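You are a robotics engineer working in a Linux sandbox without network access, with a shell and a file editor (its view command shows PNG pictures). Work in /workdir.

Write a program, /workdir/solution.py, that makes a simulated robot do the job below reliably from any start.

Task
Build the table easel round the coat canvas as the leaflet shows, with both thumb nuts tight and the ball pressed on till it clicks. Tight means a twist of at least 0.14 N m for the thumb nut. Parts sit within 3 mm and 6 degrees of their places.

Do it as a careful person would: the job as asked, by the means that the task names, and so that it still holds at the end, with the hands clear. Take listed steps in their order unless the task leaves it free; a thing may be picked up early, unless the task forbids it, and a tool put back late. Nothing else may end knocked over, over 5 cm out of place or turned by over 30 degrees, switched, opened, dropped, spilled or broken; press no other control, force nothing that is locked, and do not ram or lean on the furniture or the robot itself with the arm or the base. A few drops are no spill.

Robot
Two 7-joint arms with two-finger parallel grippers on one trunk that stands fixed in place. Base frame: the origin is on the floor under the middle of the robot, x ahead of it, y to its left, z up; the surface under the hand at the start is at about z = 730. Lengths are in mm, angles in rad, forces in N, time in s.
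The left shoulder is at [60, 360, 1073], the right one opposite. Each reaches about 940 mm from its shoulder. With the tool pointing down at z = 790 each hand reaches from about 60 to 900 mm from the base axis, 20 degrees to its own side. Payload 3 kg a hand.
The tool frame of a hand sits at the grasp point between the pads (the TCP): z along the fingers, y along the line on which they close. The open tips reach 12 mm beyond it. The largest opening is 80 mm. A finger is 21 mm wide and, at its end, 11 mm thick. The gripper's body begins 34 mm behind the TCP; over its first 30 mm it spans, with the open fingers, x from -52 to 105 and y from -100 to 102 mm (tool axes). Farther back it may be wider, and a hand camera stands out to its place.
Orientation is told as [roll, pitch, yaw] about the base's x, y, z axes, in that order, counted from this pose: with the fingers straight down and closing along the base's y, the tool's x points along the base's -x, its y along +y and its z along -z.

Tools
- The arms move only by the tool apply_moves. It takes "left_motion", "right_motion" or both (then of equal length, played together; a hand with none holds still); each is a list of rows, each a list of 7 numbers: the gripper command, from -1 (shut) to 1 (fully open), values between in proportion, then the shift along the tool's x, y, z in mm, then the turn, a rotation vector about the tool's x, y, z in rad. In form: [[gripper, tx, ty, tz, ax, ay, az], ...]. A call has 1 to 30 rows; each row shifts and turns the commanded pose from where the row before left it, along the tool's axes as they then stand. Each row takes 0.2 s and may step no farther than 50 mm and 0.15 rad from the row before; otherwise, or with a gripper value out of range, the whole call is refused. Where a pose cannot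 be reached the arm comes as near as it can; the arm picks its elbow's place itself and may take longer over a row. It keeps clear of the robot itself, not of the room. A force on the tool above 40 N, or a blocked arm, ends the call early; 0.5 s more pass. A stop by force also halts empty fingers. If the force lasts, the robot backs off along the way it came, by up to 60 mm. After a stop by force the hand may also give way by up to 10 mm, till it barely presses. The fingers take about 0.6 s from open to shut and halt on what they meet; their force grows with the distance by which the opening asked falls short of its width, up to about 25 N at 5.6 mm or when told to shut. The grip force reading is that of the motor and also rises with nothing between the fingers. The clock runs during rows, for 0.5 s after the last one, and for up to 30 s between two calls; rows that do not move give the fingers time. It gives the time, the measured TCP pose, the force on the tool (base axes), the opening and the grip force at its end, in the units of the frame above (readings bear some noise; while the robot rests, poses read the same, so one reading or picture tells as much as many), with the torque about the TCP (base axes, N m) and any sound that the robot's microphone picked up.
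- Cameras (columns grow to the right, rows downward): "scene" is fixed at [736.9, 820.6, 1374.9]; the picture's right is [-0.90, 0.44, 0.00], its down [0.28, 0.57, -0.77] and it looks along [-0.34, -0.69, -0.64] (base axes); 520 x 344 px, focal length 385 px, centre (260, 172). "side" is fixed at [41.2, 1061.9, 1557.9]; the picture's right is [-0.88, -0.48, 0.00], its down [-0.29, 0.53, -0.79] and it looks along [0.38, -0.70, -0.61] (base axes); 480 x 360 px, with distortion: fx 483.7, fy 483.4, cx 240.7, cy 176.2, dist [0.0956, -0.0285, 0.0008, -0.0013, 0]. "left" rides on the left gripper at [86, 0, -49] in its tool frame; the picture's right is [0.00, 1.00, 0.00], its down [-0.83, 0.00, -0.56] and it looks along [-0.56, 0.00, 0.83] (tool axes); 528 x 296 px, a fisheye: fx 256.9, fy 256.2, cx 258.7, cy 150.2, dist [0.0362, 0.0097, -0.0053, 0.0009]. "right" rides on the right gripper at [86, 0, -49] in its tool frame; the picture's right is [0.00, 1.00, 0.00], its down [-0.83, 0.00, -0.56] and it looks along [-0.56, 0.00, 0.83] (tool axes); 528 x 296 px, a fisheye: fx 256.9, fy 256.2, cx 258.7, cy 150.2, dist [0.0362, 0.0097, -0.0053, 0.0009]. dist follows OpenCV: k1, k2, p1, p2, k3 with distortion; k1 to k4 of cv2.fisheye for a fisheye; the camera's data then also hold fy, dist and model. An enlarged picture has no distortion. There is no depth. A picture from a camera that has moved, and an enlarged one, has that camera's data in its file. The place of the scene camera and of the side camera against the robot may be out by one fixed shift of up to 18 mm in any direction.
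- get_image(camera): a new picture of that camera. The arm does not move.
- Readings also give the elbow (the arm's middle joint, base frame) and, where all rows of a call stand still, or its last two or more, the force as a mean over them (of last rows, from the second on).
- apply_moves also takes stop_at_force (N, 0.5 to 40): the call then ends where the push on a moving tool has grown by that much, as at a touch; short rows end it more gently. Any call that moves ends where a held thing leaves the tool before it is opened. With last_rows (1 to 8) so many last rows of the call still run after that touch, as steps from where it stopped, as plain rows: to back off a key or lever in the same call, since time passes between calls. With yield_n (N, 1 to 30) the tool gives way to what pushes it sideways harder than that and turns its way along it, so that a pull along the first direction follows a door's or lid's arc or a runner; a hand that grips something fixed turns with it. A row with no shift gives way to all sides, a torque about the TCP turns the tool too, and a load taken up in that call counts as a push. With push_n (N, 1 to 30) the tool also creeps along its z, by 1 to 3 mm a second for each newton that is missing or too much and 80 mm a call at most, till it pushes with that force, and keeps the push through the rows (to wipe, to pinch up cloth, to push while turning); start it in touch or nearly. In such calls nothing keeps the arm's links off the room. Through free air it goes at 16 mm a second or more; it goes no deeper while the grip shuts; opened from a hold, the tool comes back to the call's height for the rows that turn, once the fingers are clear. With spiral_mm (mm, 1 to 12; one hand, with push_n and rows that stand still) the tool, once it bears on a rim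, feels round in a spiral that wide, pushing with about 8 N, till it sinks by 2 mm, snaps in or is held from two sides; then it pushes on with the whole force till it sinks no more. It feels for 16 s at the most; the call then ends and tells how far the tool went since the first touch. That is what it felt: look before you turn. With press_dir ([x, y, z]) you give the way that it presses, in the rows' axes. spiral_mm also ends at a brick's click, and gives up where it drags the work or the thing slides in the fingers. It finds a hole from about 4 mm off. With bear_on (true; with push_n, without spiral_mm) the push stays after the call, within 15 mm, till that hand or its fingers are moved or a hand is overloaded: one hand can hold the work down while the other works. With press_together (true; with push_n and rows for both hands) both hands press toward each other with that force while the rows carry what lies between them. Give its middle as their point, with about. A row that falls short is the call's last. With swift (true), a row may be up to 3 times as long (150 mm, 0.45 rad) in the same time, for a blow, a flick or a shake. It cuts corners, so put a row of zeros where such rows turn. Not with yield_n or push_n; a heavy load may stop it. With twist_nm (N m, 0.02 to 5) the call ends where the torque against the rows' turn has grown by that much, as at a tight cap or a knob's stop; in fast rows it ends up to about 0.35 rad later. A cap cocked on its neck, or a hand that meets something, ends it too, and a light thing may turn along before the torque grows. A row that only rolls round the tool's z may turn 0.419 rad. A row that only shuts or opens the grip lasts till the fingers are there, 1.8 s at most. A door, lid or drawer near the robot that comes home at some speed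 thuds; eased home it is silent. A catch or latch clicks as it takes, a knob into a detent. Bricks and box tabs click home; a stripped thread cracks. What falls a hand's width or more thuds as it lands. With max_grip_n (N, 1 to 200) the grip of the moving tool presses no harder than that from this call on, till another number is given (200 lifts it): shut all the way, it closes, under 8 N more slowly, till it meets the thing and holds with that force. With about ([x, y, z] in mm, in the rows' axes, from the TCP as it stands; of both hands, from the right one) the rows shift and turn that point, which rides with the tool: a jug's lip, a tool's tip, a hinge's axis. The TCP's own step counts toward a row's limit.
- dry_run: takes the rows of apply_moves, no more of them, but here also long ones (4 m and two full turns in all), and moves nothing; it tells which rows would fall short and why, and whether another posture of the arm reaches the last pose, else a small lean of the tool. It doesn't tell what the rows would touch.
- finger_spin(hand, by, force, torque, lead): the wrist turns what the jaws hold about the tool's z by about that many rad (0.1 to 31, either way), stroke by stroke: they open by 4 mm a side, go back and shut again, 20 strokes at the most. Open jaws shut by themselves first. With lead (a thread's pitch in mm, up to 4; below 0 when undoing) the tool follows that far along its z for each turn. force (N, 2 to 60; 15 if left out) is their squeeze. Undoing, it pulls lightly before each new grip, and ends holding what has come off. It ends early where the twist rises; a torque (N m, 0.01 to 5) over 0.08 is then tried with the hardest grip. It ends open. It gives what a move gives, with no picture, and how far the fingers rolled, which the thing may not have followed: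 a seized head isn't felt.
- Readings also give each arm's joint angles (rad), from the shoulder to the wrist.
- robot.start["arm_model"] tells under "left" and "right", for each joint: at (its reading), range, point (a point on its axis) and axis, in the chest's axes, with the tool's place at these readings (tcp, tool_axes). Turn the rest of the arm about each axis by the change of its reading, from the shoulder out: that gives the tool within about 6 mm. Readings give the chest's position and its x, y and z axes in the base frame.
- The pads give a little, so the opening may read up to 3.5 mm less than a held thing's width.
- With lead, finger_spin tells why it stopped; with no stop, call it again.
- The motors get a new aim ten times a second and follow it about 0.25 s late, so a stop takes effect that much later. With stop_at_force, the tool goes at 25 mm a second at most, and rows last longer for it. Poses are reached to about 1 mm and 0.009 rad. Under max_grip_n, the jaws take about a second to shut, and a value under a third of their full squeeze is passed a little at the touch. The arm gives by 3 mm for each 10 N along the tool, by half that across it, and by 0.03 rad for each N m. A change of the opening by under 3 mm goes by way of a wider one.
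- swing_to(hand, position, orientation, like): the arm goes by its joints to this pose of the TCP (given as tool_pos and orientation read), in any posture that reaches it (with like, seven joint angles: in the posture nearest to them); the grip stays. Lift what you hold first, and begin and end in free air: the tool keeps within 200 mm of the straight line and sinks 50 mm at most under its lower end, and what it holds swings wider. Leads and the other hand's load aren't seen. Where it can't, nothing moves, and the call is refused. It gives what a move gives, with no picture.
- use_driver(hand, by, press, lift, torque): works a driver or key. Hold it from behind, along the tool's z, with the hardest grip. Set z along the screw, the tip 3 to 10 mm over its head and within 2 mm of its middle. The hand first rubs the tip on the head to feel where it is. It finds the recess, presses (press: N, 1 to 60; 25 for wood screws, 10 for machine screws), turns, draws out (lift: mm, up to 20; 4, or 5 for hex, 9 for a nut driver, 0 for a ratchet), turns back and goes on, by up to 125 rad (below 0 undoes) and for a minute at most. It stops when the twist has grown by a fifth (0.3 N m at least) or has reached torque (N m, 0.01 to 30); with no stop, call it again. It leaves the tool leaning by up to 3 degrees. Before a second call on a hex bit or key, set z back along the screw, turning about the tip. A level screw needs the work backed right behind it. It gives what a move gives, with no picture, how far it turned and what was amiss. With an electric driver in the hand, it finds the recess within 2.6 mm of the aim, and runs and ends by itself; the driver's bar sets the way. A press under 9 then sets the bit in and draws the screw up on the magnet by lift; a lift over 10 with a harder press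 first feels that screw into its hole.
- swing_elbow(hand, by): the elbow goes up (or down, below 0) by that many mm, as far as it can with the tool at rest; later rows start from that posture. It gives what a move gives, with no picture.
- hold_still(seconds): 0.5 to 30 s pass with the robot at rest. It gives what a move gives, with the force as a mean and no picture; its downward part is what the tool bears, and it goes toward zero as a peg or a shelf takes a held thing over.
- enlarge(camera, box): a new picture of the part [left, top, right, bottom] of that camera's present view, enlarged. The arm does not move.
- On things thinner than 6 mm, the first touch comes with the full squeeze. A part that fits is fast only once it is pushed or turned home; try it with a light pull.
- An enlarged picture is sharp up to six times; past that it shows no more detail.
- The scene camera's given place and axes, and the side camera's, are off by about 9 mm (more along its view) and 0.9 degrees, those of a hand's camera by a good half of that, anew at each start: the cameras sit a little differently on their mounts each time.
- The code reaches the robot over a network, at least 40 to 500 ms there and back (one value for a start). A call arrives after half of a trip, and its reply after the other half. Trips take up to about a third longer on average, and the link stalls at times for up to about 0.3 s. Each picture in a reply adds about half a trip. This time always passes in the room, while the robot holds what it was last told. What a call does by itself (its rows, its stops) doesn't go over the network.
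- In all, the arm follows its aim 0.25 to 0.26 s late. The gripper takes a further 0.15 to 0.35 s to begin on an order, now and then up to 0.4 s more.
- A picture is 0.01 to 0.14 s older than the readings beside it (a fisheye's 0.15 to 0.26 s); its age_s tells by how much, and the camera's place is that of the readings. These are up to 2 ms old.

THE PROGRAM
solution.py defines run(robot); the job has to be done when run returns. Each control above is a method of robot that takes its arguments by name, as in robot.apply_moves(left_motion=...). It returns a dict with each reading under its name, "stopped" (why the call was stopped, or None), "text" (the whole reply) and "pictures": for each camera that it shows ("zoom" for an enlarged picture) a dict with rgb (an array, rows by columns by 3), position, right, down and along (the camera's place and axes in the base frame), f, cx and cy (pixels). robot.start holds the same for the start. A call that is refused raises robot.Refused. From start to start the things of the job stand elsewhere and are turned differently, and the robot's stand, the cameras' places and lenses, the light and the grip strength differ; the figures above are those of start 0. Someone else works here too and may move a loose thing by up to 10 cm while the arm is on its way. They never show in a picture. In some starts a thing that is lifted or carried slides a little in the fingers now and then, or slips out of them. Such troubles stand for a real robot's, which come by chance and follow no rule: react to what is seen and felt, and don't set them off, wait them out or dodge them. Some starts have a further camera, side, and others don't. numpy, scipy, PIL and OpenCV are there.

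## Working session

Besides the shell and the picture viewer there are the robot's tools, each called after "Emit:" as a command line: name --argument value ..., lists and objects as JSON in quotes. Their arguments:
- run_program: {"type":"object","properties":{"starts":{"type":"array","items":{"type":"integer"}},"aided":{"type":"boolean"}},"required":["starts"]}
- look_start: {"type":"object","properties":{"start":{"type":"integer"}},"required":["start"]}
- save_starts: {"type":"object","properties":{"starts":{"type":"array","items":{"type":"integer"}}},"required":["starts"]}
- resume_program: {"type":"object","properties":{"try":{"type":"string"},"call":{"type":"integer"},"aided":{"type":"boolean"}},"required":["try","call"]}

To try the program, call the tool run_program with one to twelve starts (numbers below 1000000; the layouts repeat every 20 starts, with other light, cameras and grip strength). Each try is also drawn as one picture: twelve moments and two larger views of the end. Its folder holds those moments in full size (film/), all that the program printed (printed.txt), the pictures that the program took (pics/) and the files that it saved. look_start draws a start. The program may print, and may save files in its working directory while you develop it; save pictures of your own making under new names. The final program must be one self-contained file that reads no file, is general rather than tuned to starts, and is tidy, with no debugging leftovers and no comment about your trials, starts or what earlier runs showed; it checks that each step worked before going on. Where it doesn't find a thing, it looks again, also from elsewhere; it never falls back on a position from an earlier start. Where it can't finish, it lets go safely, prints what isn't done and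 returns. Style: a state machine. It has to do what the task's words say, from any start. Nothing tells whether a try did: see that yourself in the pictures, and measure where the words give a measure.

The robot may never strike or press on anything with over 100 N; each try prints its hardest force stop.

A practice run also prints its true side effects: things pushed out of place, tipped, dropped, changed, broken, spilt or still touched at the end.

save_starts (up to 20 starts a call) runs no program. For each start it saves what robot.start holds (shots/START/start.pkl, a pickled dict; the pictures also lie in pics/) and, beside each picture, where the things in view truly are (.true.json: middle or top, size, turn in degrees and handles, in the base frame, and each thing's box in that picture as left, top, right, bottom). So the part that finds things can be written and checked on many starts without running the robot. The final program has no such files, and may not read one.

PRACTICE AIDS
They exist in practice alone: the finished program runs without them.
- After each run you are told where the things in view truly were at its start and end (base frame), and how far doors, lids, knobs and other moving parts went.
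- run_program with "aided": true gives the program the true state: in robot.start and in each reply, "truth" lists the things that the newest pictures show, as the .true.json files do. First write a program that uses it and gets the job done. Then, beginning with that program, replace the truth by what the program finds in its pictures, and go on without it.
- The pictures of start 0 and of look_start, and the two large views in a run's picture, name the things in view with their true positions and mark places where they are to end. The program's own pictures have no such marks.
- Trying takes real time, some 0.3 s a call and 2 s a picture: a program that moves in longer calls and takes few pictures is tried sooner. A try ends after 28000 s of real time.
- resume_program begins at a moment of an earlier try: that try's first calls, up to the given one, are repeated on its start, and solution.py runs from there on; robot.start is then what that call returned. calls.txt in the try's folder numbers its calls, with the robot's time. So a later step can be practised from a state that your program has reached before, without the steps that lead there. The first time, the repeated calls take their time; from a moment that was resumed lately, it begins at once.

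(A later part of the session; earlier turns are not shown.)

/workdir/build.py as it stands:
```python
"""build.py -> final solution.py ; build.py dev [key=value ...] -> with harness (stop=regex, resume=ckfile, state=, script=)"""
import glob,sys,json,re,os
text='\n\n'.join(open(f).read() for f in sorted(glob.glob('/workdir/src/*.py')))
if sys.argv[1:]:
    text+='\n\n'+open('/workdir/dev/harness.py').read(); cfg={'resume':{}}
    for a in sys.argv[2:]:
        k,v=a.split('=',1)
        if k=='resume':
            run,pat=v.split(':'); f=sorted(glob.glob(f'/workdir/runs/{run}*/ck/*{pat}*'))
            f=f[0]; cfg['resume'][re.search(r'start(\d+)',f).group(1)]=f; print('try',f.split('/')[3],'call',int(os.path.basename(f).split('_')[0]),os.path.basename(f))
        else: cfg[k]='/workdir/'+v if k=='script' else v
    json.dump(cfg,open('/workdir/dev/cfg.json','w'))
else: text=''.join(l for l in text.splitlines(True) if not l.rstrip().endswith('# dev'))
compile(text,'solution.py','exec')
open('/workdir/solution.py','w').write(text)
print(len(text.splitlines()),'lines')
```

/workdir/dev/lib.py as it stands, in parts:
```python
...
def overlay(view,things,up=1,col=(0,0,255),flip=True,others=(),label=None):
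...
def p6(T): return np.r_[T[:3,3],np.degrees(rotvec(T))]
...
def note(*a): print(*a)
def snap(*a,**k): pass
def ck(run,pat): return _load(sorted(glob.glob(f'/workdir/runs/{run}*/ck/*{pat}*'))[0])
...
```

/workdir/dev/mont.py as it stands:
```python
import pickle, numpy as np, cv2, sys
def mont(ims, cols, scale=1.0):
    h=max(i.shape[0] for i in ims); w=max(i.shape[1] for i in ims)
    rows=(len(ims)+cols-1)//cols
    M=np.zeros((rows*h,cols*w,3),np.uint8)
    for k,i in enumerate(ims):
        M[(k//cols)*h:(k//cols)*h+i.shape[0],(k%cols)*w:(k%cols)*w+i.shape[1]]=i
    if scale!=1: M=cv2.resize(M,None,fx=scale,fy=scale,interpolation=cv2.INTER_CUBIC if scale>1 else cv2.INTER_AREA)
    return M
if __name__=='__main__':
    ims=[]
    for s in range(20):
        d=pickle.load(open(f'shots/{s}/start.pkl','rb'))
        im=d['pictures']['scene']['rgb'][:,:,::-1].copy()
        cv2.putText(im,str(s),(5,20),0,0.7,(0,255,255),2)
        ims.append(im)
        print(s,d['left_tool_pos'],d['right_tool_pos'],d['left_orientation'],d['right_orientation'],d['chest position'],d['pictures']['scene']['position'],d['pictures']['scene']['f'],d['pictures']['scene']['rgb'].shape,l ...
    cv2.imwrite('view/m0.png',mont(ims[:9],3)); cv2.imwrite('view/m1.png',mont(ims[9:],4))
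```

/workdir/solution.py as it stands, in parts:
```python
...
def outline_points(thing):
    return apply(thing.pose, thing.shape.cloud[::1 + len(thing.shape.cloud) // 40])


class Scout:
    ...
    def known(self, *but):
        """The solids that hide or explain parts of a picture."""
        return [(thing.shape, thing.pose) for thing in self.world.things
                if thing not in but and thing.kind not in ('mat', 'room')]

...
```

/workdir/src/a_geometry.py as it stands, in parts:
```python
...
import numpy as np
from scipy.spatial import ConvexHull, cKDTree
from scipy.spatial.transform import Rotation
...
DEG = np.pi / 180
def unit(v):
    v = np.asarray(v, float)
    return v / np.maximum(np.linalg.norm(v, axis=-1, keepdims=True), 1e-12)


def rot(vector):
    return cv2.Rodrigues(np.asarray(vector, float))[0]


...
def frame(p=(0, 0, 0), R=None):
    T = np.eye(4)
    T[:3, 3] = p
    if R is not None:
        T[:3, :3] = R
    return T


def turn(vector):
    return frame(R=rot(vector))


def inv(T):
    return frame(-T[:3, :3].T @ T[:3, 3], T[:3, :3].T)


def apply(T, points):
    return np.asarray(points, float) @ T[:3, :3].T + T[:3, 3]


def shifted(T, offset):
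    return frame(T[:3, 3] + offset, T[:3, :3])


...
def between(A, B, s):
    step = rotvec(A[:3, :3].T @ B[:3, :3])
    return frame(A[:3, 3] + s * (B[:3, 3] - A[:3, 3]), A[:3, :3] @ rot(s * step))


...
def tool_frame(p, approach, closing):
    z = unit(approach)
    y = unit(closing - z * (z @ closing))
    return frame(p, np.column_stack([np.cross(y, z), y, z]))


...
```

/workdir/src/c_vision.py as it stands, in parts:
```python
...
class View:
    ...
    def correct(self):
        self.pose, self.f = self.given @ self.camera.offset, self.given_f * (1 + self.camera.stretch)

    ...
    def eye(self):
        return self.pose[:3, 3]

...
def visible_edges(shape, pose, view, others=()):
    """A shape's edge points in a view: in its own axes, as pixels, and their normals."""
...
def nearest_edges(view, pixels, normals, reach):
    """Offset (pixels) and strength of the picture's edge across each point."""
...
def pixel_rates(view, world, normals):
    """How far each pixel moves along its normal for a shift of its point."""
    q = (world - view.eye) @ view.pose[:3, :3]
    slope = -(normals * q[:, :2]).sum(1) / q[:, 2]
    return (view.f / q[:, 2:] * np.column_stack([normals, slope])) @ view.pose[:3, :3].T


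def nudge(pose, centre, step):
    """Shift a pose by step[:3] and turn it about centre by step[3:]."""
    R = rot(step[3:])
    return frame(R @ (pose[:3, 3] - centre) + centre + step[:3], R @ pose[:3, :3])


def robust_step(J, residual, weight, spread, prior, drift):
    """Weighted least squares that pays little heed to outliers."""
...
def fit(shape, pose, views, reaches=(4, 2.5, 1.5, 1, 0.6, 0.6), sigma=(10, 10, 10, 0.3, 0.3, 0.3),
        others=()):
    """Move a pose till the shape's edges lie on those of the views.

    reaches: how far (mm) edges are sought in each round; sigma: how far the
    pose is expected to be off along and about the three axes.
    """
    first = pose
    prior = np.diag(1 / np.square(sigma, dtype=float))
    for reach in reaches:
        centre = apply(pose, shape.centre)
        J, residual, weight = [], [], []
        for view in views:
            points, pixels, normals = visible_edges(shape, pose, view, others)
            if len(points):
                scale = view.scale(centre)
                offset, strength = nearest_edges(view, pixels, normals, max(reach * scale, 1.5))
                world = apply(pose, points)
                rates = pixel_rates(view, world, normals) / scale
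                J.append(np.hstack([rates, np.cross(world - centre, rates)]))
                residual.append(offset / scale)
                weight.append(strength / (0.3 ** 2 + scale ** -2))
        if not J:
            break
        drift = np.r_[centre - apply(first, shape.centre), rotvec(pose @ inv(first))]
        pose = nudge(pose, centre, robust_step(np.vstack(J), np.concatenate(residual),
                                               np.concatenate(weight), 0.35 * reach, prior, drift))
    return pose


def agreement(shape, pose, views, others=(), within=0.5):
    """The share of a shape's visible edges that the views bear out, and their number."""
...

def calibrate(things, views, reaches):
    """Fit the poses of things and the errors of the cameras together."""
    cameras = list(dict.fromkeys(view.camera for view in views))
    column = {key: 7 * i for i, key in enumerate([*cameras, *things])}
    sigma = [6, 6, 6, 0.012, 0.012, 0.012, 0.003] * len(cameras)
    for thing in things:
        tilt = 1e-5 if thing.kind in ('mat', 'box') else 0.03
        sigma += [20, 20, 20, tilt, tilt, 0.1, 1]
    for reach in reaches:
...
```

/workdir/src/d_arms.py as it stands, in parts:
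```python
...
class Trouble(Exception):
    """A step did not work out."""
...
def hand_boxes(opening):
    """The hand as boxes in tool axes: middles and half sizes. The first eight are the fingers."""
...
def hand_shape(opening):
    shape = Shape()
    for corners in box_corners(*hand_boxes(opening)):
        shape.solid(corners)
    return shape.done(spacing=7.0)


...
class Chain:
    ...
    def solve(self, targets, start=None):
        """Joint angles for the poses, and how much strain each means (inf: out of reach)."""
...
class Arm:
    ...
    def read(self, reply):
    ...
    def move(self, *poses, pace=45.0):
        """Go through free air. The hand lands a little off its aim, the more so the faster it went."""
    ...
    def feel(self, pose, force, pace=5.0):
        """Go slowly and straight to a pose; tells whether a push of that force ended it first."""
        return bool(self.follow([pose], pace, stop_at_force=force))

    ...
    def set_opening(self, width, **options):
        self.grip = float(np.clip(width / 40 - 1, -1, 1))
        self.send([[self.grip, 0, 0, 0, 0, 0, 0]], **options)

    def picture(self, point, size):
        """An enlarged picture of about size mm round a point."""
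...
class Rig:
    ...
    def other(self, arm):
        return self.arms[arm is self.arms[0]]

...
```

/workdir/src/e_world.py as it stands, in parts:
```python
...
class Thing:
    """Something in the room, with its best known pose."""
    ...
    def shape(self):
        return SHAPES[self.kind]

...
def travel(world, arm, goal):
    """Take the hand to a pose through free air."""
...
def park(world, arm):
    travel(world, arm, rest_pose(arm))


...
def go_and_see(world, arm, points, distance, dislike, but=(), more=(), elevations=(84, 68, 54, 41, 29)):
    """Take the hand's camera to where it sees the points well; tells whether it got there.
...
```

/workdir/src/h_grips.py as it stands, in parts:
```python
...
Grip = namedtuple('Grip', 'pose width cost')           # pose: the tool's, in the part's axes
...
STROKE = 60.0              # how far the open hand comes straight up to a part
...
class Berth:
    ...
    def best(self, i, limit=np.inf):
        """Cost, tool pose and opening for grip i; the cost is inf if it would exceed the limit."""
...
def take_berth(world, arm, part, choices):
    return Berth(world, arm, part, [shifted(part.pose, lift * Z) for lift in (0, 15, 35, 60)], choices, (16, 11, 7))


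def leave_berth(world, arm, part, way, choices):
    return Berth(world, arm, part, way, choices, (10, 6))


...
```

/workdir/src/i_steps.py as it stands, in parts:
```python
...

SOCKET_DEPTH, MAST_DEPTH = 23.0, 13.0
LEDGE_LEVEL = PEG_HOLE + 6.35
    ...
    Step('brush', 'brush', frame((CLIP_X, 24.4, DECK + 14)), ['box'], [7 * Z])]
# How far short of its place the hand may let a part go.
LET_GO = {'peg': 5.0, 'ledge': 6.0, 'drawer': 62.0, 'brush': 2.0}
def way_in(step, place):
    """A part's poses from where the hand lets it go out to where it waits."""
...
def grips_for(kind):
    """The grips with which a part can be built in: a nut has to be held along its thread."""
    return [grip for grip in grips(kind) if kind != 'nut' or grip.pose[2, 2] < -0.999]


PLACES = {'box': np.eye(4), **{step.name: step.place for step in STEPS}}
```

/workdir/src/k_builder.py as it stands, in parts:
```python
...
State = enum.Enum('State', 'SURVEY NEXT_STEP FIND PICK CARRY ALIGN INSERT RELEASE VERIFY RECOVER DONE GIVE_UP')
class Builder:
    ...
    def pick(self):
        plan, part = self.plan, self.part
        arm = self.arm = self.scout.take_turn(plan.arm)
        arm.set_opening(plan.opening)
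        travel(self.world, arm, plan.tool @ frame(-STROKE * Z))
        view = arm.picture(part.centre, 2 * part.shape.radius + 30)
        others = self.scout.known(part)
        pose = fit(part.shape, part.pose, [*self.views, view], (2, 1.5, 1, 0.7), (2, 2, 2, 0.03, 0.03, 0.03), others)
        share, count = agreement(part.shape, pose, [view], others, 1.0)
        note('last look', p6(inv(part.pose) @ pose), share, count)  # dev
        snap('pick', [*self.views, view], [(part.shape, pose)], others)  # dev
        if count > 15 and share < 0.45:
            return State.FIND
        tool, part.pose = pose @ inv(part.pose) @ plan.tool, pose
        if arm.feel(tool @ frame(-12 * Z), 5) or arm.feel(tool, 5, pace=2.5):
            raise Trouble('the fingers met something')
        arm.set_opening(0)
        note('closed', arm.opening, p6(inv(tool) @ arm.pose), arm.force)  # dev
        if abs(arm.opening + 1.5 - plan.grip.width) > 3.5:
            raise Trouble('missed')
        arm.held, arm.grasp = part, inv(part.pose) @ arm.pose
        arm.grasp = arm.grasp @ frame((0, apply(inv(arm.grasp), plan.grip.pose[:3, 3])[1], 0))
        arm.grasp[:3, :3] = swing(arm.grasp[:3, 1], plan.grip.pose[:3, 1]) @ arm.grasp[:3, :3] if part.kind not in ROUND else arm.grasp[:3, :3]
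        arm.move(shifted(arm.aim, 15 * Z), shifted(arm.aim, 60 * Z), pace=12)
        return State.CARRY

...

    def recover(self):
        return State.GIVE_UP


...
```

View /workdir/view/a.png

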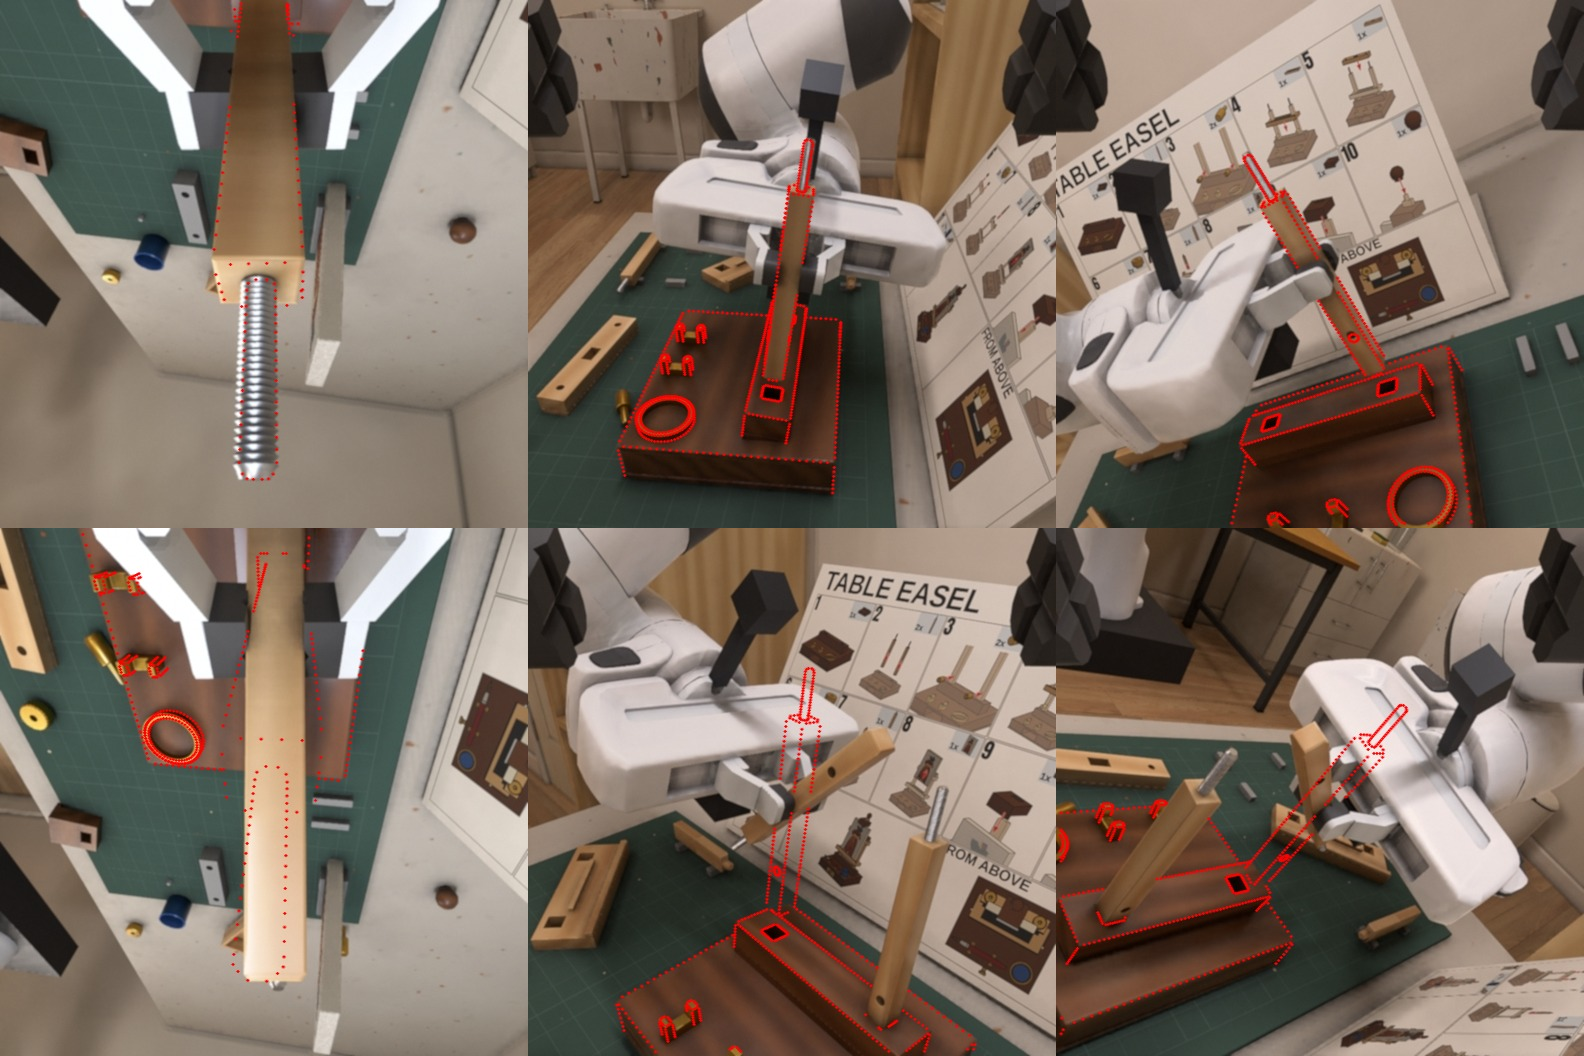

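```bash
cd /workdir && ls runs/015_start0 runs/015_start0/film; cp runs/015_start0/snap/0119_pick.jpg view/b.jpg
```

```text
runs/015_start0:
calls.txt
ck
film
film.png
log.txt
pics
printed.txt
replies.txt
snap
solution.py

runs/015_start0/film:
00_0s.png
01_18s.png
02_36s.png
03_55s.png
04_73s.png
05_89s.png
06_111s.png
07_133s.png
08_157s.png
09_177s.png
10_210s.png
11_241s.png
```

View /workdir/runs/015_start0/film.png

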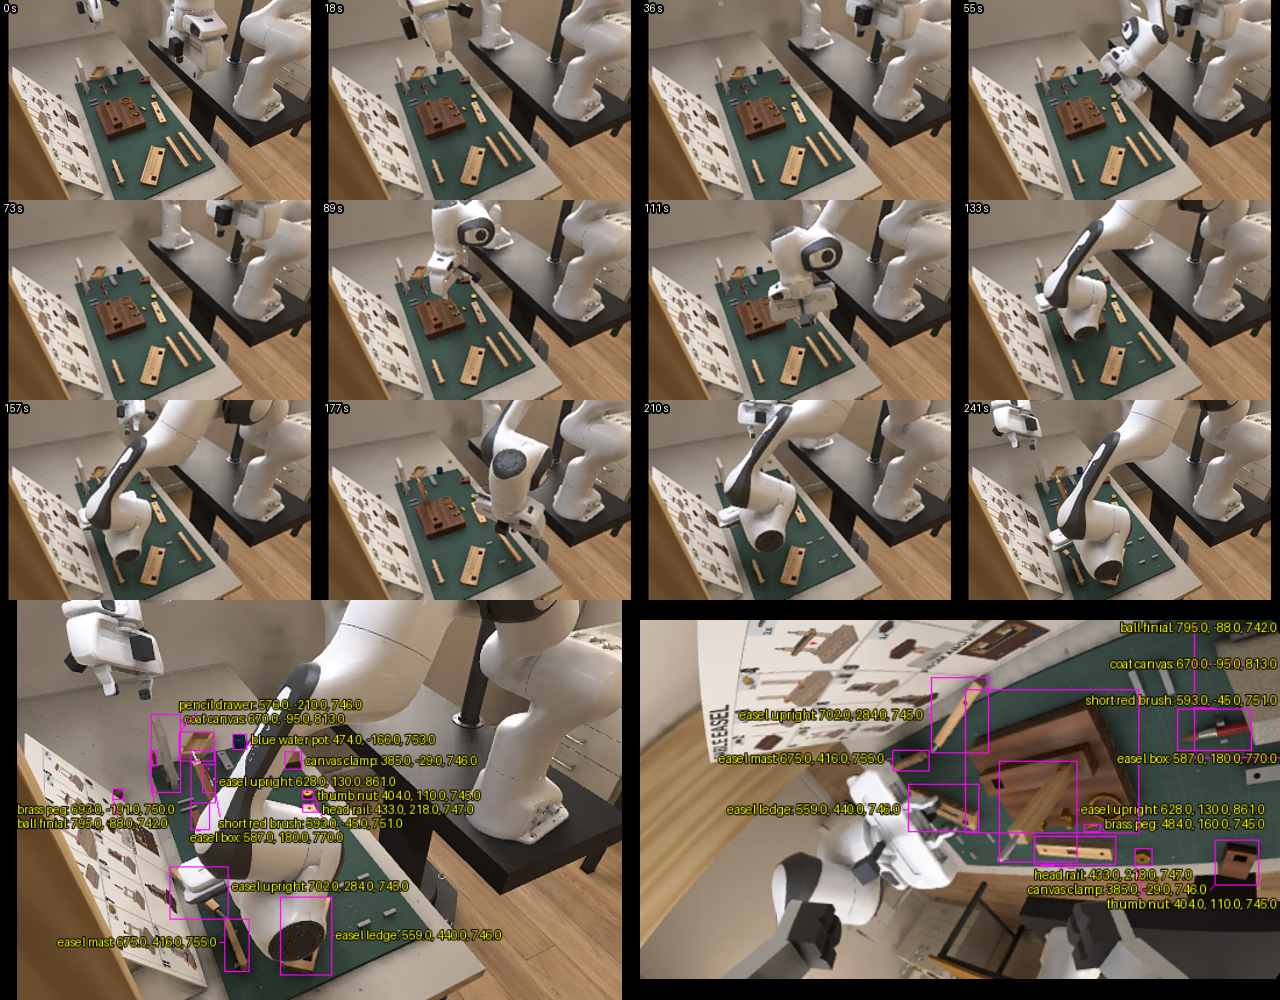

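```bash
cd /workdir && python3 - <<'E'
s=open('src/c_vision.py').read()
i=s.index("def calibrate(")
s=s[:i]+'''def certainty(sigma, thing=None, axes=None):
    """The weights of a pose's six errors, from how large they may be along and about some axes."""
    A = np.eye(6)
    if axes is not None:
        A[:3, 3:] = np.cross(axes[:3, 3] - thing.centre, np.eye(3))
        A = np.kron(np.eye(2), axes[:3, :3].T) @ A
    return A.T @ np.diag(1 / np.square(sigma, dtype=float)) @ A


def adjust(things, views, reaches, slack, screens):
    """Fit the poses of things and the errors of the views' cameras together.

    things maps each thing to the certainty of its pose; slack tells how far a
    camera's place, direction and scale may be off; screens are things that hide others.
    """
    cameras = list(dict.fromkeys(view.camera for view in views))
    column = {key: 7 * i for i, key in enumerate([*cameras, *things])}
    prior = block_diag(*[np.diag(np.repeat(slack, (3, 3, 1)) ** -2.0)] * len(cameras),
                       *[block_diag(weights, 1) for weights in things.values()])
    drift = np.zeros(len(prior))
    for reach in reaches:
        J, residual, weight = [np.zeros((0, len(prior)))], [[]], [[]]
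        for view, thing in itertools.product(views, things):
            others = [(other.shape, other.pose) for other in screens if other is not thing]
            points, pixels, normals = visible_edges(thing.shape, thing.pose, view, others)
            if not len(points):
                continue
            world, scale, R = apply(thing.pose, points), view.scale(thing.centre), view.pose[:3, :3]
            offset, strength = nearest_edges(view, pixels, normals, max(reach * scale, 1.5))
            rates = pixel_rates(view, world, normals) / scale
            rows, i, j = np.zeros((len(points), len(prior))), column[view.camera], column[thing]
            rows[:, i:i + 6] = -np.hstack([rates @ R, np.cross(world - view.eye, rates) @ R])
            rows[:, i + 6] = ((pixels - view.middle) * normals).sum(1) / scale
            rows[:, j:j + 6] = np.hstack([rates, np.cross(world - thing.centre, rates)])
            J.append(rows)
            residual.append(offset / scale)
            weight.append(strength / (0.6 ** 2 + scale ** -2))
        step = robust_step(np.vstack(J), np.concatenate(residual), np.concatenate(weight), 0.4 * reach, prior, drift)
        drift += step
        steps = dict(zip(column, step.reshape(-1, 7)))
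        for camera in cameras:
            camera.offset = camera.offset @ frame(steps[camera][:3], rot(steps[camera][3:6]))
            camera.stretch += steps[camera][6]
        for view in views:
            view.correct()
        for thing in things:
            thing.pose = nudge(thing.pose, thing.centre, steps[thing][:6])


def calibrate(things, views, reaches):
    """Find how the cameras really sit on the hands, from pictures of things at rest."""
    flat = {thing: 1e-5 if thing.kind in ('mat', 'box') else 0.03 for thing in things}
    adjust({thing: certainty((20, 20, 20, tilt, tilt, 0.1)) for thing, tilt in flat.items()}, views, reaches,
           (6, 0.012, 0.002), [thing for thing in things if thing.kind == 'box'])


def compare(things, views, screens):
    """Measure how things lie to each other, letting each picture be a little off as a whole."""
    for view in views:
        view.camera = copy.copy(view.camera)
    adjust(things, views, (2, 1.5, 1, 1, 0.7, 0.7), (0.4, 0.002, 0.001), screens)


def best_fit(shape, starts, views, others, sigma):
    """The best of the fits from several starting poses, and its agreement."""
    fits = [fit(shape, pose, views, (4, 3, 2, 1.5, 1), sigma, others) for pose in starts]
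    shares = [agreement(shape, pose, views, others, 0.7)[0] for pose in fits]
    return fits[np.argmax(shares)], max(shares)
'''
s=s.replace("""    pose is expected to be off along and about the three axes.
    \"\"\"
    first = pose
    prior = np.diag(1 / np.square(sigma, dtype=float))
""","""    pose is expected to be off along and about the three axes, or its certainty.
    \"\"\"
    first = pose
    prior = sigma if np.ndim(sigma) == 2 else certainty(sigma)
""")
open('src/c_vision.py','w').write(s)
s=open('src/a_geometry.py').read()
s=s.replace("from scipy.spatial import ConvexHull","from scipy.linalg import block_diag\nfrom scipy.spatial import ConvexHull")
open('src/a_geometry.py','w').write(s)
s=open('src/i_steps.py').read()
s=s.replace("SOCKET_DEPTH, MAST_DEPTH = 23.0, 13.0","SOCKET_DEPTH, MAST_DEPTH = 20.0, 13.0")
open('src/i_steps.py','w').write(s)

s=open('src/k_builder.py').read()
i=s.index("        tool, part.pose = pose @ inv(part.pose)"); j=s.index("    def recover(self)")
s=s[:i]+'''        tool = pose @ inv(part.pose) @ plan.tool
        part.pose = tool @ inv(plan.grip.pose)
        if arm.feel(tool @ frame(-12 * Z), 5) or arm.feel(tool, 5, pace=2.5):
            raise Trouble('the fingers met something')
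        arm.set_opening(0)
        note('closed', arm.opening, p6(inv(tool) @ arm.pose), arm.force)  # dev
        if abs(arm.opening + 1.5 - plan.grip.width) > 3.5:
            raise Trouble('missed')
        slid = apply(inv(tool), arm.pose[:3, 3]) * (1, 0, 1)
        arm.held, arm.grasp = part, plan.grip.pose @ frame(slid)
        arm.move(shifted(arm.aim, 15 * Z), shifted(arm.aim, 60 * Z), pace=12)
        return State.CARRY

    def carry(self):
        arm, part = self.arm, self.part
        way = way_in(self.step, self.place)
        berth = leave_berth(self.world, arm, part, way, [Grip(arm.grasp, self.plan.grip.width, 0)])
        cost, tool, self.opening = berth.best(0)
        if np.isinf(cost):
            raise Trouble('no way in')
        arm.grasp = inv(way[0]) @ tool
        travel(self.world, arm, way[-1] @ arm.grasp)
        return State.ALIGN

    def watch(self, points, but, views):
        """Add pictures of some points from two sides, taken by the free hand clear of the working one."""
        arm, watcher = self.arm, self.rig.other(self.arm)
        way, hand = way_in(self.step, self.place), hand_shape(round(self.opening))
        more = [(hand, pose @ arm.grasp) for pose in way[::2]] + [(hand, way[0] @ arm.grasp @ frame(-STROKE * Z))]
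        middle = points.mean(0)
        size = 2 * np.linalg.norm(points - middle, axis=1).max() + 60
        taken = []

        def dislike(directions):
            return 0.5 * np.abs(directions[:, 2] - 0.5) + sum(
                5 * np.maximum(np.abs(directions @ unit(view.eye - middle)) - 0.55, 0) for view in taken)

        for _ in range(2):
            if go_and_see(self.world, watcher, points, max(170, size), dislike, but, more, (54, 41, 29, 17)):
                taken.append(watcher.picture(middle, size))
        return [arm.picture(middle, size), *taken]

    def align(self):
        arm, part, step = self.arm, self.part, self.step
        supports = [self.built[name] for name in step.on]
        entry = apply(self.place @ frame(step.way[-1]), part.shape.vertices)
        views = self.watch(np.vstack([outline_points(part), entry]), [part, *supports], [])
        play = certainty((4, 0.2, 4, 0.003, 0.1, 0.003) if part.kind != 'ball' else (4, 0.2, 4, 0.1, 0.1, 0.1), part, arm.pose)
        slides = [np.eye(4), *[frame(d * axis) for d in (-6, 6) for axis in (X, Z)], turn(0.13 * Y), turn(-0.13 * Y)]
        starts = [arm.pose @ slide @ inv(arm.grasp) for slide in slides]
        part.pose, share = best_fit(part.shape, starts, views, self.scout.known(part), play)
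        note('in hand', p6(inv(arm.pose) @ part.pose @ arm.grasp), share)  # dev
        before = [support.pose for support in supports]
        things = {support: certainty((2, 2, 2, *[0.002 if support.kind == 'box' else 0.02] * 3)) for support in supports}
        compare({part: play, **things}, views, [t for t in self.world.things if t.kind not in ('mat', 'room')])
        note('joint', p6(inv(arm.pose) @ part.pose @ arm.grasp), [p6(inv(b) @ t.pose) for b, t in zip(before, supports)])  # dev
        arm.grasp = inv(part.pose) @ arm.pose
        places = [support.pose @ inv(PLACES[name]) @ step.place for name, support in zip(step.on, supports)]
        snap('align', views, [(t.shape, t.pose) for t in (part, *supports)], self.scout.known())  # dev
        self.place = between(places[0], places[-1], 0.5)
        for support, pose in zip(supports, before):
            if support.kind == 'box':
                support.pose = pose
        return State.INSERT

    def steer(self, offset):
        """The command that takes the held part's leading end to an offset from its place, without a turn."""
        arm, tip = self.arm, TIPS.get(self.part.kind, np.zeros(3))
        lever = arm.pose[:3, :3] @ apply(inv(arm.grasp), tip)
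        return frame(apply(self.place, tip + offset) - lever, arm.aim[:3, :3])

    def shortfall(self):
        """How far the part still is from its place, along its way in."""
        tip = TIPS.get(self.part.kind, np.zeros(3))
        return (apply(inv(self.place) @ self.part.pose, tip) - tip) @ unit(self.step.way[0])

    def insert(self):
        arm, step = self.arm, self.step
        axis = unit(step.way[0])
        arm.move(self.place @ frame(step.way[-1] + 8 * unit(step.way[-1] - [0 * Z, *step.way][-2])) @ arm.grasp, pace=5)
        for stop in [step.way[-1] + 2 * axis, *step.way[-2::-1], (LET_GO.get(step.kind, 0) or -5) * axis]:
            stopped = arm.feel(self.steer(stop), 12, pace=2)
            note('insert', stop, stopped, p6(inv(self.place) @ self.part.pose), self.place[:3, :3].T @ arm.force)  # dev
            if stopped:
                break
        return State.RELEASE

    def release(self):
        arm = self.arm
        arm.held = None
        arm.set_opening(self.opening)
        note('released', arm.force, arm.opening)  # dev
        arm.move(arm.aim @ frame(-STROKE * Z), pace=8)
        return State.VERIFY

    def verify(self):
        part = self.part
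        views = [arm.picture(part.centre, 2 * part.shape.radius + 50) for arm in self.rig.arms]
        others = self.scout.known(part)
        starts = [part.pose] + [self.place @ frame(s * self.step.way[0]) for s in (0, 0.3, 0.6, 0.9)]
        part.pose, share = best_fit(part.shape, starts, views, others, (3, 3, 3, 0.03, 0.03, 0.02))
        note('verify', p6(inv(self.built['box'].pose @ self.step.place) @ part.pose), share)  # dev
        snap('verify', views, [(part.shape, part.pose)], others)  # dev
        part.built_in, self.built[self.step.name] = True, part
        return State.NEXT_STEP

'''+s[j:]
open('src/k_builder.py','w').write(s)
s=open('src/i_steps.py').read()
s=s.replace("# How far short of its place","TIPS = {'drawer': 118.5 * X}                           # the end that goes in first, if not the origin\n# How far short of its place")
open('src/i_steps.py','w').write(s)
E
cat > dev/t1.py <<'E'
exec(open('/workdir/dev/lib.py').read())
t=Thing('upright',frame((10,20,30),rot([.3,.2,.1]))); ax=frame((5,50,90),rot([1,.2,.5]))
W=certainty((1e3,1e-0,1e3,1e3,1e3,1e3),t,ax); w=np.array([.01,.02,-.01]); d=np.cross(w,t.centre-ax[:3,3])
print(np.r_[d,w]@W@np.r_[d,w], np.r_[-d,w]@W@np.r_[-d,w])
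E
python3 dev/t1.py; python3 build.py dev stop='ledge FIND' resume=014:FIND
```

```text
5.999999070771805e-10 3.608278063588598
try 014_start0 call 68 0068_right_upright_FIND.pkl
2124 lines
```

Emit:
resume_program --try "014_start0" --call 68

```text
start 0: the program ran to its end; ended at 242 s after 80 calls; force stops 0; side effects: none; picture: runs/016_start0/film.png
truly, at the start (base frame, mm): easel upright middle [415.0, 417.0, 753.0], turned 104.0 degrees; brass peg middle [693.0, -191.0, 750.0], turned 138.0 degrees; easel upright middle [467.0, 417.0, 753.0], turned 104.0 degrees; brass peg middle [481.0, 159.0, 744.0], turned -157.0 degrees; easel ledge middle [559.0, 440.0, 746.0], turned 52.0 degrees; head rail middle [433.0, 218.0, 747.0], turned 82.0 degrees; easel mast middle [675.0, 416.0, 755.0], turned 148.0 degrees; coat canvas middle [670.0, -95.0, 813.0], turned -90.0 degrees; canvas clamp middle [385.0, -29.0, 746.0], turned -111.0 degrees; pencil drawer middle [576.0, -210.0, 746.0], turned -30.0 degrees; blue water pot middle [474.0, -166.0, 753.0], turned 28.0 degrees; short red brush middle [593.0, -45.0, 751.0], turned -180.0 degrees; thumb nut middle [404.0, 110.0, 745.0], turned 21.0 degrees; thumb nut middle [382.0, -263.0, 737.0], turned 48.0 degrees; ball finial middle [795.0, -88.0, 742.0], turned 169.0 degrees; easel box middle [587.0, 180.0, 770.0], turned -90.0 degrees
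truly, at the end (base frame, mm): easel upright middle [628.0, 230.0, 861.0], turned -90.0 degrees; brass peg middle [693.0, -191.0, 750.0], turned 138.0 degrees; easel upright middle [627.0, 130.0, 861.0], turned -90.0 degrees; brass peg middle [484.0, 160.0, 745.0], turned -157.0 degrees; easel ledge middle [559.0, 440.0, 746.0], turned 52.0 degrees; head rail middle [433.0, 218.0, 747.0], turned 82.0 degrees; easel mast middle [675.0, 416.0, 755.0], turned 150.0 degrees; coat canvas middle [670.0, -95.0, 813.0], turned -90.0 degrees; canvas clamp middle [385.0, -29.0, 746.0], turned -111.0 degrees; pencil drawer middle [576.0, -210.0, 746.0], turned -30.0 degrees; blue water pot middle [474.0, -166.0, 753.0], turned 28.0 degrees; short red brush middle [593.0, -45.0, 751.0], turned -180.0 degrees; thumb nut middle [404.0, 110.0, 745.0], turned 21.0 degrees; thumb nut middle [382.0, -263.0, 737.0], turned 48.0 degrees; ball finial middle [795.0, -88.0, 742.0], turned 169.0 degrees; easel work mat middle [540.0, 180.0, 744.0], turned -90.0 degrees
FIND: no grip
```

```bash
cd /workdir && cat runs/016*/log.txt | grep -v "==" | cut -c1-220
```

```text
[68 0s] resumed /workdir/runs/014_start0/ck/0068_right_upright_FIND.pkl
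[77 105s] plan left 0.83 grip [  0.    -1.    85.   -69.28 -69.28 -69.28] tool [ 467.    415.29  754.1  -126.83  126.54   -0.89] 25
[81 118s] last look [-0.07 -0.02 -0.32  0.15  0.12  0.4 ] 0.91 157
[84 125s] closed 13.4 [ 0.8   0.9   0.62  0.03 -0.07  0.  ] [-0.2 -0.3  1.1]
[95 144s] in hand [-0.64 -0.39  1.86  0.03 -0.91  0.21] 0.63
[95 144s] joint [ 0.08 -0.42  0.97  0.06  0.22  0.05] [array([-0.11,  0.1 , -1.46, -0.  ,  0.06, -0.09])]
[97 148s] insert [ 0.  0. 22.] False [ 0.68  0.18 20.57 -0.08  0.19 -0.04] [ 0.98 -0.1   0.24]
[98 152s] insert [-0. -0. -5.] True [ 0.44 -0.88  0.84 -0.06  0.19  0.02] [0.21 0.5  1.34]
[99 153s] released [0.  0.1 0.2] 24.4
[103 156s] verify [-0.44  0.78 -1.37 -0.06  0.78  1.17] 0.84
[112 174s] plan left 0.43 grip [  0.     4.64  85.    90.73  90.73 -52.38] tool [ 415.33  415.18  758.32 -110.24 -110.    -28.44] 30
[117 185s] last look [-0.14 -0.65  0.03 -0.24  0.08  2.12] 0.94 198
[120 191s] closed 13.3 [-0.57  0.66  0.64 -0.07  0.27  0.09] [ 0.5 -0.6  0.2]
[131 211s] in hand [-0.67  0.38  0.98  0.02 -0.21 -0.28] 0.64
[131 211s] joint [-0.12  0.48  0.18  0.   -0.12 -0.18] [array([-0.65,  0.3 , -0.82, -0.07,  0.05, -0.05])]
[133 216s] insert [ 0.  0. 22.] False [ 0.24 -0.26 21.81 -0.06  0.21  0.21] [-0.2  -0.4  -0.74]
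[134 219s] insert [-0. -0. -5.] True [-0.02 -0.9   1.06 -0.04  0.18  0.14] [ 0.61 -0.5   0.69]
[135 221s] released [0.  0.4 0.3] 24.4
[139 224s] verify [-1.25  6.49 -1.98  1.76  1.62 -1.27] 0.78
```

```bash
cd /workdir && cat > dev/t1.py <<'E'
exec(open('/workdir/dev/lib.py').read())
b=ck('016','RECOVER'); w=b.world
print(b.part.kind,b.part.centre,b.part.pose[:3,2], 'low',apply(b.part.pose,b.part.shape.vertices)[:,2].min(),'mat',w.mat.pose[2,3])
for arm in b.rig.arms:
    G=grips_for(b.step.kind); t=take_berth(w,arm,b.part,G); L=leave_berth(w,arm,b.part,way_in(b.step,b.place),G)
    print(arm.side,np.isfinite(t.hopes).sum(),np.isfinite(L.hopes).sum(),(np.isfinite(t.hopes+L.hopes)).sum())
    for i in np.flatnonzero(np.isfinite(t.hopes+L.hopes)): print(i,G[i].pose[:3,3],G[i].pose[:3,2],t.hopes[i].round(2),t.best(i)[0],L.hopes[i].round(2),L.best(i)[0])
cv2.imwrite('view/a.png',np.hstack([overlay(v,[(b.part.shape,b.part.pose)]) for v in b.views]))
E
python3 dev/t1.py
```

```text
peg [483.23 160.38 745.03] [-0.4   0.92 -0.02] low 738.3263539865154 mat 737.7526790809095
left 32 176 32
78 [-10.64   0.    31.  ] [0.87 0.   0.5 ] 2.18 inf 0.0 inf
79 [-9.87  0.   31.  ] [0.94 0.   0.34] 1.82 inf 0.0 inf
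80 [-8.64  0.   31.  ] [0.98 0.   0.17] 1.76 inf 0.0 inf
81 [-7.  0. 31.] [ 1.  0. -0.] 1.44 inf 0.0 inf
82 [-8.64  0.   31.  ] [ 0.98  0.   -0.17] 0.24 inf 0.0 1.0162824578495384
83 [-9.87  0.   31.  ] [ 0.94  0.   -0.34] 0.81 inf 0.03 0.5751652688967915
84 [-10.64   0.    31.  ] [ 0.87  0.   -0.5 ] 0.32 inf 0.08 0.8585052643602531
85 [-10.94   0.    31.  ] [ 0.77  0.   -0.64] 0.34 inf 0.14 1.0397717921353395
96 [10.64  0.   31.  ] [-0.87  0.   -0.5 ] 0.32 inf 0.08 0.8584089034169676
97 [ 9.87  0.   31.  ] [-0.94  0.   -0.34] 0.78 inf 0.03 0.5751426402319
98 [ 8.64  0.   31.  ] [-0.98  0.   -0.17] 0.29 inf 0.0 1.016276242635468
99 [ 7.  0. 31.] [-1.  0. -0.] 0.06 inf 0.0 inf
100 [ 8.64  0.   31.  ] [-0.98  0.    0.17] 0.0 inf 0.0 inf
101 [ 9.87  0.   31.  ] [-0.94  0.    0.34] 0.01 inf 0.0 inf
102 [10.64  0.   31.  ] [-0.87  0.    0.5 ] 0.01 inf 0.0 inf
103 [10.94  0.   31.  ] [-0.77  0.    0.64] 0.01 inf 0.0 inf
186 [-10.64   0.    25.  ] [0.87 0.   0.5 ] 2.25 inf 0.0 inf
187 [-9.87  0.   25.  ] [0.94 0.   0.34] 1.88 inf 0.0 inf
188 [-8.64  0.   25.  ] [0.98 0.   0.17] 1.8 inf 0.0 inf
189 [-7.  0. 25.] [ 1.  0. -0.] 1.47 inf 0.0 inf
190 [-8.64  0.   25.  ] [ 0.98  0.   -0.17] 0.23 inf 0.0 inf
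191 [-9.87  0.   25.  ] [ 0.94  0.   -0.34] 0.78 inf 0.02 inf
192 [-10.64   0.    25.  ] [ 0.87  0.   -0.5 ] 0.32 inf 0.08 inf
193 [-10.94   0.    25.  ] [ 0.77  0.   -0.64] 0.35 inf 0.14 inf
204 [10.64  0.   25.  ] [-0.87  0.   -0.5 ] 0.32 inf 0.08 inf
205 [ 9.87  0.   25.  ] [-0.94  0.   -0.34] 0.75 inf 0.02 inf
206 [ 8.64  0.   25.  ] [-0.98  0.   -0.17] 0.28 inf 0.0 inf
207 [ 7.  0. 25.] [-1.  0. -0.] 0.06 inf 0.0 inf
208 [ 8.64  0.   25.  ] [-0.98  0.    0.17] 0.0 inf 0.0 inf
209 [ 9.87  0.   25.  ] [-0.94  0.    0.34] 0.01 inf 0.0 inf
210 [10.64  0.   25.  ] [-0.87  0.    0.5 ] 0.01 inf 0.0 inf
211 [10.94  0.   25.  ] [-0.77  0.    0.64] 0.01 inf 0.0 inf
right 32 162 32
78 [-10.64   0.    31.  ] [0.87 0.   0.5 ] 0.05 inf 0.04 inf
79 [-9.87  0.   31.  ] [0.94 0.   0.34] 0.02 inf 0.02 inf
80 [-8.64  0.   31.  ] [0.98 0.   0.17] 0.0 inf 0.0 inf
81 [-7.  0. 31.] [ 1.  0. -0.] 0.0 inf 0.0 inf
82 [-8.64  0.   31.  ] [ 0.98  0.   -0.17] 0.0 inf 0.0 1.0463201872422565
83 [-9.87  0.   31.  ] [ 0.94  0.   -0.34] 0.01 inf 0.0 0.5141861117681552
84 [-10.64   0.    31.  ] [ 0.87  0.   -0.5 ] 0.01 inf 0.02 0.7374013529641473
85 [-10.94   0.    31.  ] [ 0.77  0.   -0.64] 0.02 inf 0.06 0.951747844000468
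96 [10.64  0.   31.  ] [-0.87  0.   -0.5 ] 2.66 inf 0.02 0.7373533255375454
97 [ 9.87  0.   31.  ] [-0.94  0.   -0.34] 1.89 inf 0.0 0.5141721443835718
98 [ 8.64  0.   31.  ] [-0.98  0.   -0.17] 1.26 inf 0.0 1.0472012943473286
99 [ 7.  0. 31.] [-1.  0. -0.] 0.59 inf 0.0 inf
100 [ 8.64  0.   31.  ] [-0.98  0.    0.17] 0.06 inf 0.0 inf
101 [ 9.87  0.   31.  ] [-0.94  0.    0.34] 0.02 inf 0.02 inf
102 [10.64  0.   31.  ] [-0.87  0.    0.5 ] 0.05 inf 0.04 inf
103 [10.94  0.   31.  ] [-0.77  0.    0.64] 0.1 inf 0.24 inf
186 [-10.64   0.    25.  ] [0.87 0.   0.5 ] 0.05 inf 0.04 inf
187 [-9.87  0.   25.  ] [0.94 0.   0.34] 0.02 inf 0.02 inf
188 [-8.64  0.   25.  ] [0.98 0.   0.17] 0.0 inf 0.0 inf
189 [-7.  0. 25.] [ 1.  0. -0.] 0.0 inf 0.0 inf
190 [-8.64  0.   25.  ] [ 0.98  0.   -0.17] 0.0 inf 0.0 inf
191 [-9.87  0.   25.  ] [ 0.94  0.   -0.34] 0.01 inf 0.0 inf
192 [-10.64   0.    25.  ] [ 0.87  0.   -0.5 ] 0.02 inf 0.02 inf
193 [-10.94   0.    25.  ] [ 0.77  0.   -0.64] 0.02 inf 0.06 inf
204 [10.64  0.   25.  ] [-0.87  0.   -0.5 ] 2.56 inf 0.02 inf
205 [ 9.87  0.   25.  ] [-0.94  0.   -0.34] 1.83 inf 0.0 inf
206 [ 8.64  0.   25.  ] [-0.98  0.   -0.17] 1.22 inf 0.0 inf
207 [ 7.  0. 25.] [-1.  0. -0.] 0.55 inf 0.0 inf
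208 [ 8.64  0.   25.  ] [-0.98  0.    0.17] 0.04 inf 0.0 inf
209 [ 9.87  0.   25.  ] [-0.94  0.    0.34] 0.02 inf 0.02 inf
210 [10.64  0.   25.  ] [-0.87  0.    0.5 ] 0.05 inf 0.04 inf
211 [10.94  0.   25.  ] [-0.77  0.    0.64] 0.1 inf 0.51 inf
```

View /workdir/view/a.png

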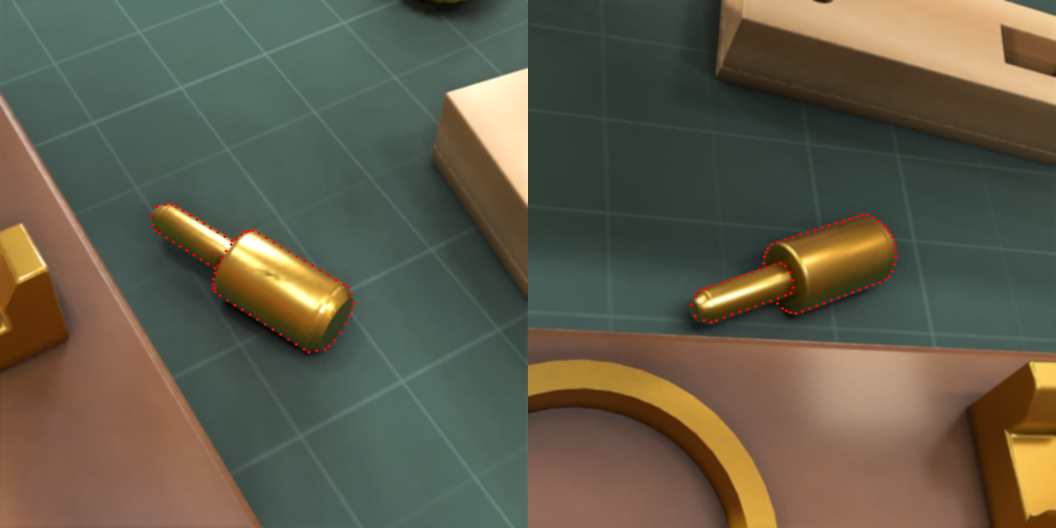

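```bash
cd /workdir && cat > dev/x_meet.py <<'E'
L,R=b.rig.arms; w=b.world
def apart(rel,oa,ob):
    (ma,ha),(mb,hb)=hand_boxes(oa),hand_boxes(ob); Rm=rel[:3,:3]
    ax=np.vstack([np.eye(3),Rm.T,unit(np.cross(np.eye(3)[:,None],Rm.T[None]).reshape(-1,3))])
    return (np.abs((ma@ax.T)[:,None]-apply(rel,mb)@ax.T)-(ha@np.abs(ax).T)[:,None]-hb@np.abs(ax@Rm).T).max(2).min()
L.set_opening(24); R.set_opening(34)
best=None
for a in range(0,360,15):
  for sgn in (1,-1):
    TL=tool_frame((480,0,1050),-Y,rot(a*DEG*Y)@X); TR=TL@turn(np.pi*X)@turn(sgn*np.pi/2*Z)
    s=L.chain.solve(TL)[1][0]+R.chain.solve(TR)[1][0]
    if best is None or s<best[0]: best=s,TL,TR
s,TL,TR=best; note(s,p6(TL),p6(TR))
park(w,R); travel(w,L,TL); travel(w,R,TR@frame(-90*Z))
for out in (60,40,30,20,10,0,-6):
    T=TR@frame(-out*Z)
    t=b.rig.robot.dry_run(right_motion=R.rows([T]))['text']
    st=R.feel(T,4); note(out,'model',apart(inv(TL)@T,24,34),t[:150],st,p6(inv(T)@R.pose))
R.set_opening(24); note(R.opening,R.force); L.set_opening(34); note(L.opening)
st=L.feel(TL@frame(-60*Z),4); note(st,p6(inv(TL)@L.pose))
E
python3 build.py dev script=dev/x_meet.py
```

```text
2124 lines
```

Emit:
run_program --starts '[0]'

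```text
start 0: the program ran to its end; ended at 34 s after 22 calls; force stops 0; side effects: none; picture: runs/017_start0/film.png
truly, at the start (base frame, mm): easel upright middle [415.0, 417.0, 753.0], turned 104.0 degrees; brass peg middle [693.0, -191.0, 750.0], turned 138.0 degrees; easel upright middle [467.0, 417.0, 753.0], turned 104.0 degrees; brass peg middle [481.0, 159.0, 744.0], turned -157.0 degrees; easel ledge middle [559.0, 440.0, 746.0], turned 52.0 degrees; head rail middle [433.0, 218.0, 747.0], turned 82.0 degrees; easel mast middle [675.0, 416.0, 755.0], turned 148.0 degrees; coat canvas middle [670.0, -95.0, 813.0], turned -90.0 degrees; canvas clamp middle [385.0, -29.0, 746.0], turned -111.0 degrees; pencil drawer middle [576.0, -210.0, 746.0], turned -30.0 degrees; blue water pot middle [474.0, -166.0, 753.0], turned 28.0 degrees; short red brush middle [593.0, -45.0, 751.0], turned -180.0 degrees; thumb nut middle [404.0, 110.0, 745.0], turned 21.0 degrees; thumb nut middle [382.0, -263.0, 737.0], turned 48.0 degrees; ball finial middle [795.0, -88.0, 742.0], turned 169.0 degrees; easel box middle [587.0, 180.0, 770.0], turned -90.0 degrees
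truly, at the end (base frame, mm): easel upright middle [415.0, 417.0, 753.0], turned 104.0 degrees; brass peg middle [693.0, -191.0, 750.0], turned 138.0 degrees; easel upright middle [467.0, 417.0, 753.0], turned 104.0 degrees; brass peg middle [481.0, 159.0, 744.0], turned -157.0 degrees; easel ledge middle [559.0, 440.0, 746.0], turned 52.0 degrees; head rail middle [433.0, 218.0, 747.0], turned 82.0 degrees; easel mast middle [675.0, 416.0, 755.0], turned 148.0 degrees; coat canvas middle [670.0, -95.0, 813.0], turned -90.0 degrees; canvas clamp middle [385.0, -29.0, 746.0], turned -111.0 degrees; pencil drawer middle [576.0, -210.0, 746.0], turned -30.0 degrees; blue water pot middle [474.0, -166.0, 753.0], turned 28.0 degrees; short red brush middle [593.0, -45.0, 751.0], turned -180.0 degrees; thumb nut middle [404.0, 110.0, 745.0], turned 21.0 degrees; thumb nut middle [382.0, -263.0, 737.0], turned 48.0 degrees; ball finial middle [795.0, -88.0, 742.0], turned 169.0 degrees; easel box middle [587.0, 180.0, 770.0], turned -90.0 degrees
```

```bash
cd /workdir && cat runs/017*/log.txt | cut -c1-300
```

```text
[2 3s] 0.57 [ 480.      0.   1050.     41.77 -100.84  100.84] [ 480.      0.   1050.    -84.92  -35.18  -35.18]
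[7 20s] 60 model 36.0 every row is in reach False [ 0.78 -0.35  1.1  -0.1  -0.06  0.19]
[9 22s] 40 model 16.0 every row is in reach False [ 0.71 -0.85  1.2  -0.07 -0.15  0.08]
[11 23s] 30 model 6.5 every row is in reach False [-0.   -0.85  1.   -0.15 -0.06  0.08]
[13 25s] 20 model 6.5 every row is in reach False [-0.78 -0.92  0.6  -0.07 -0.15  0.08]
[15 26s] 10 model 6.5 every row is in reach False [-0.78 -1.77  0.3  -0.15 -0.06  0.08]
[17 27s] 0 model 6.5 every row is in reach False [-0.28 -1.41 -0.   -0.07 -0.15  0.19]
[19 29s] -6 model 6.5 every row is in reach False [-0.71 -1.13  0.   -0.15 -0.06  0.08]
[20 30s] 24.0 [0.1 0.3 0.9]
[21 31s] 33.8
[22 34s] False [  1.34  -0.21 -59.8    0.1    0.08   0.02]
```

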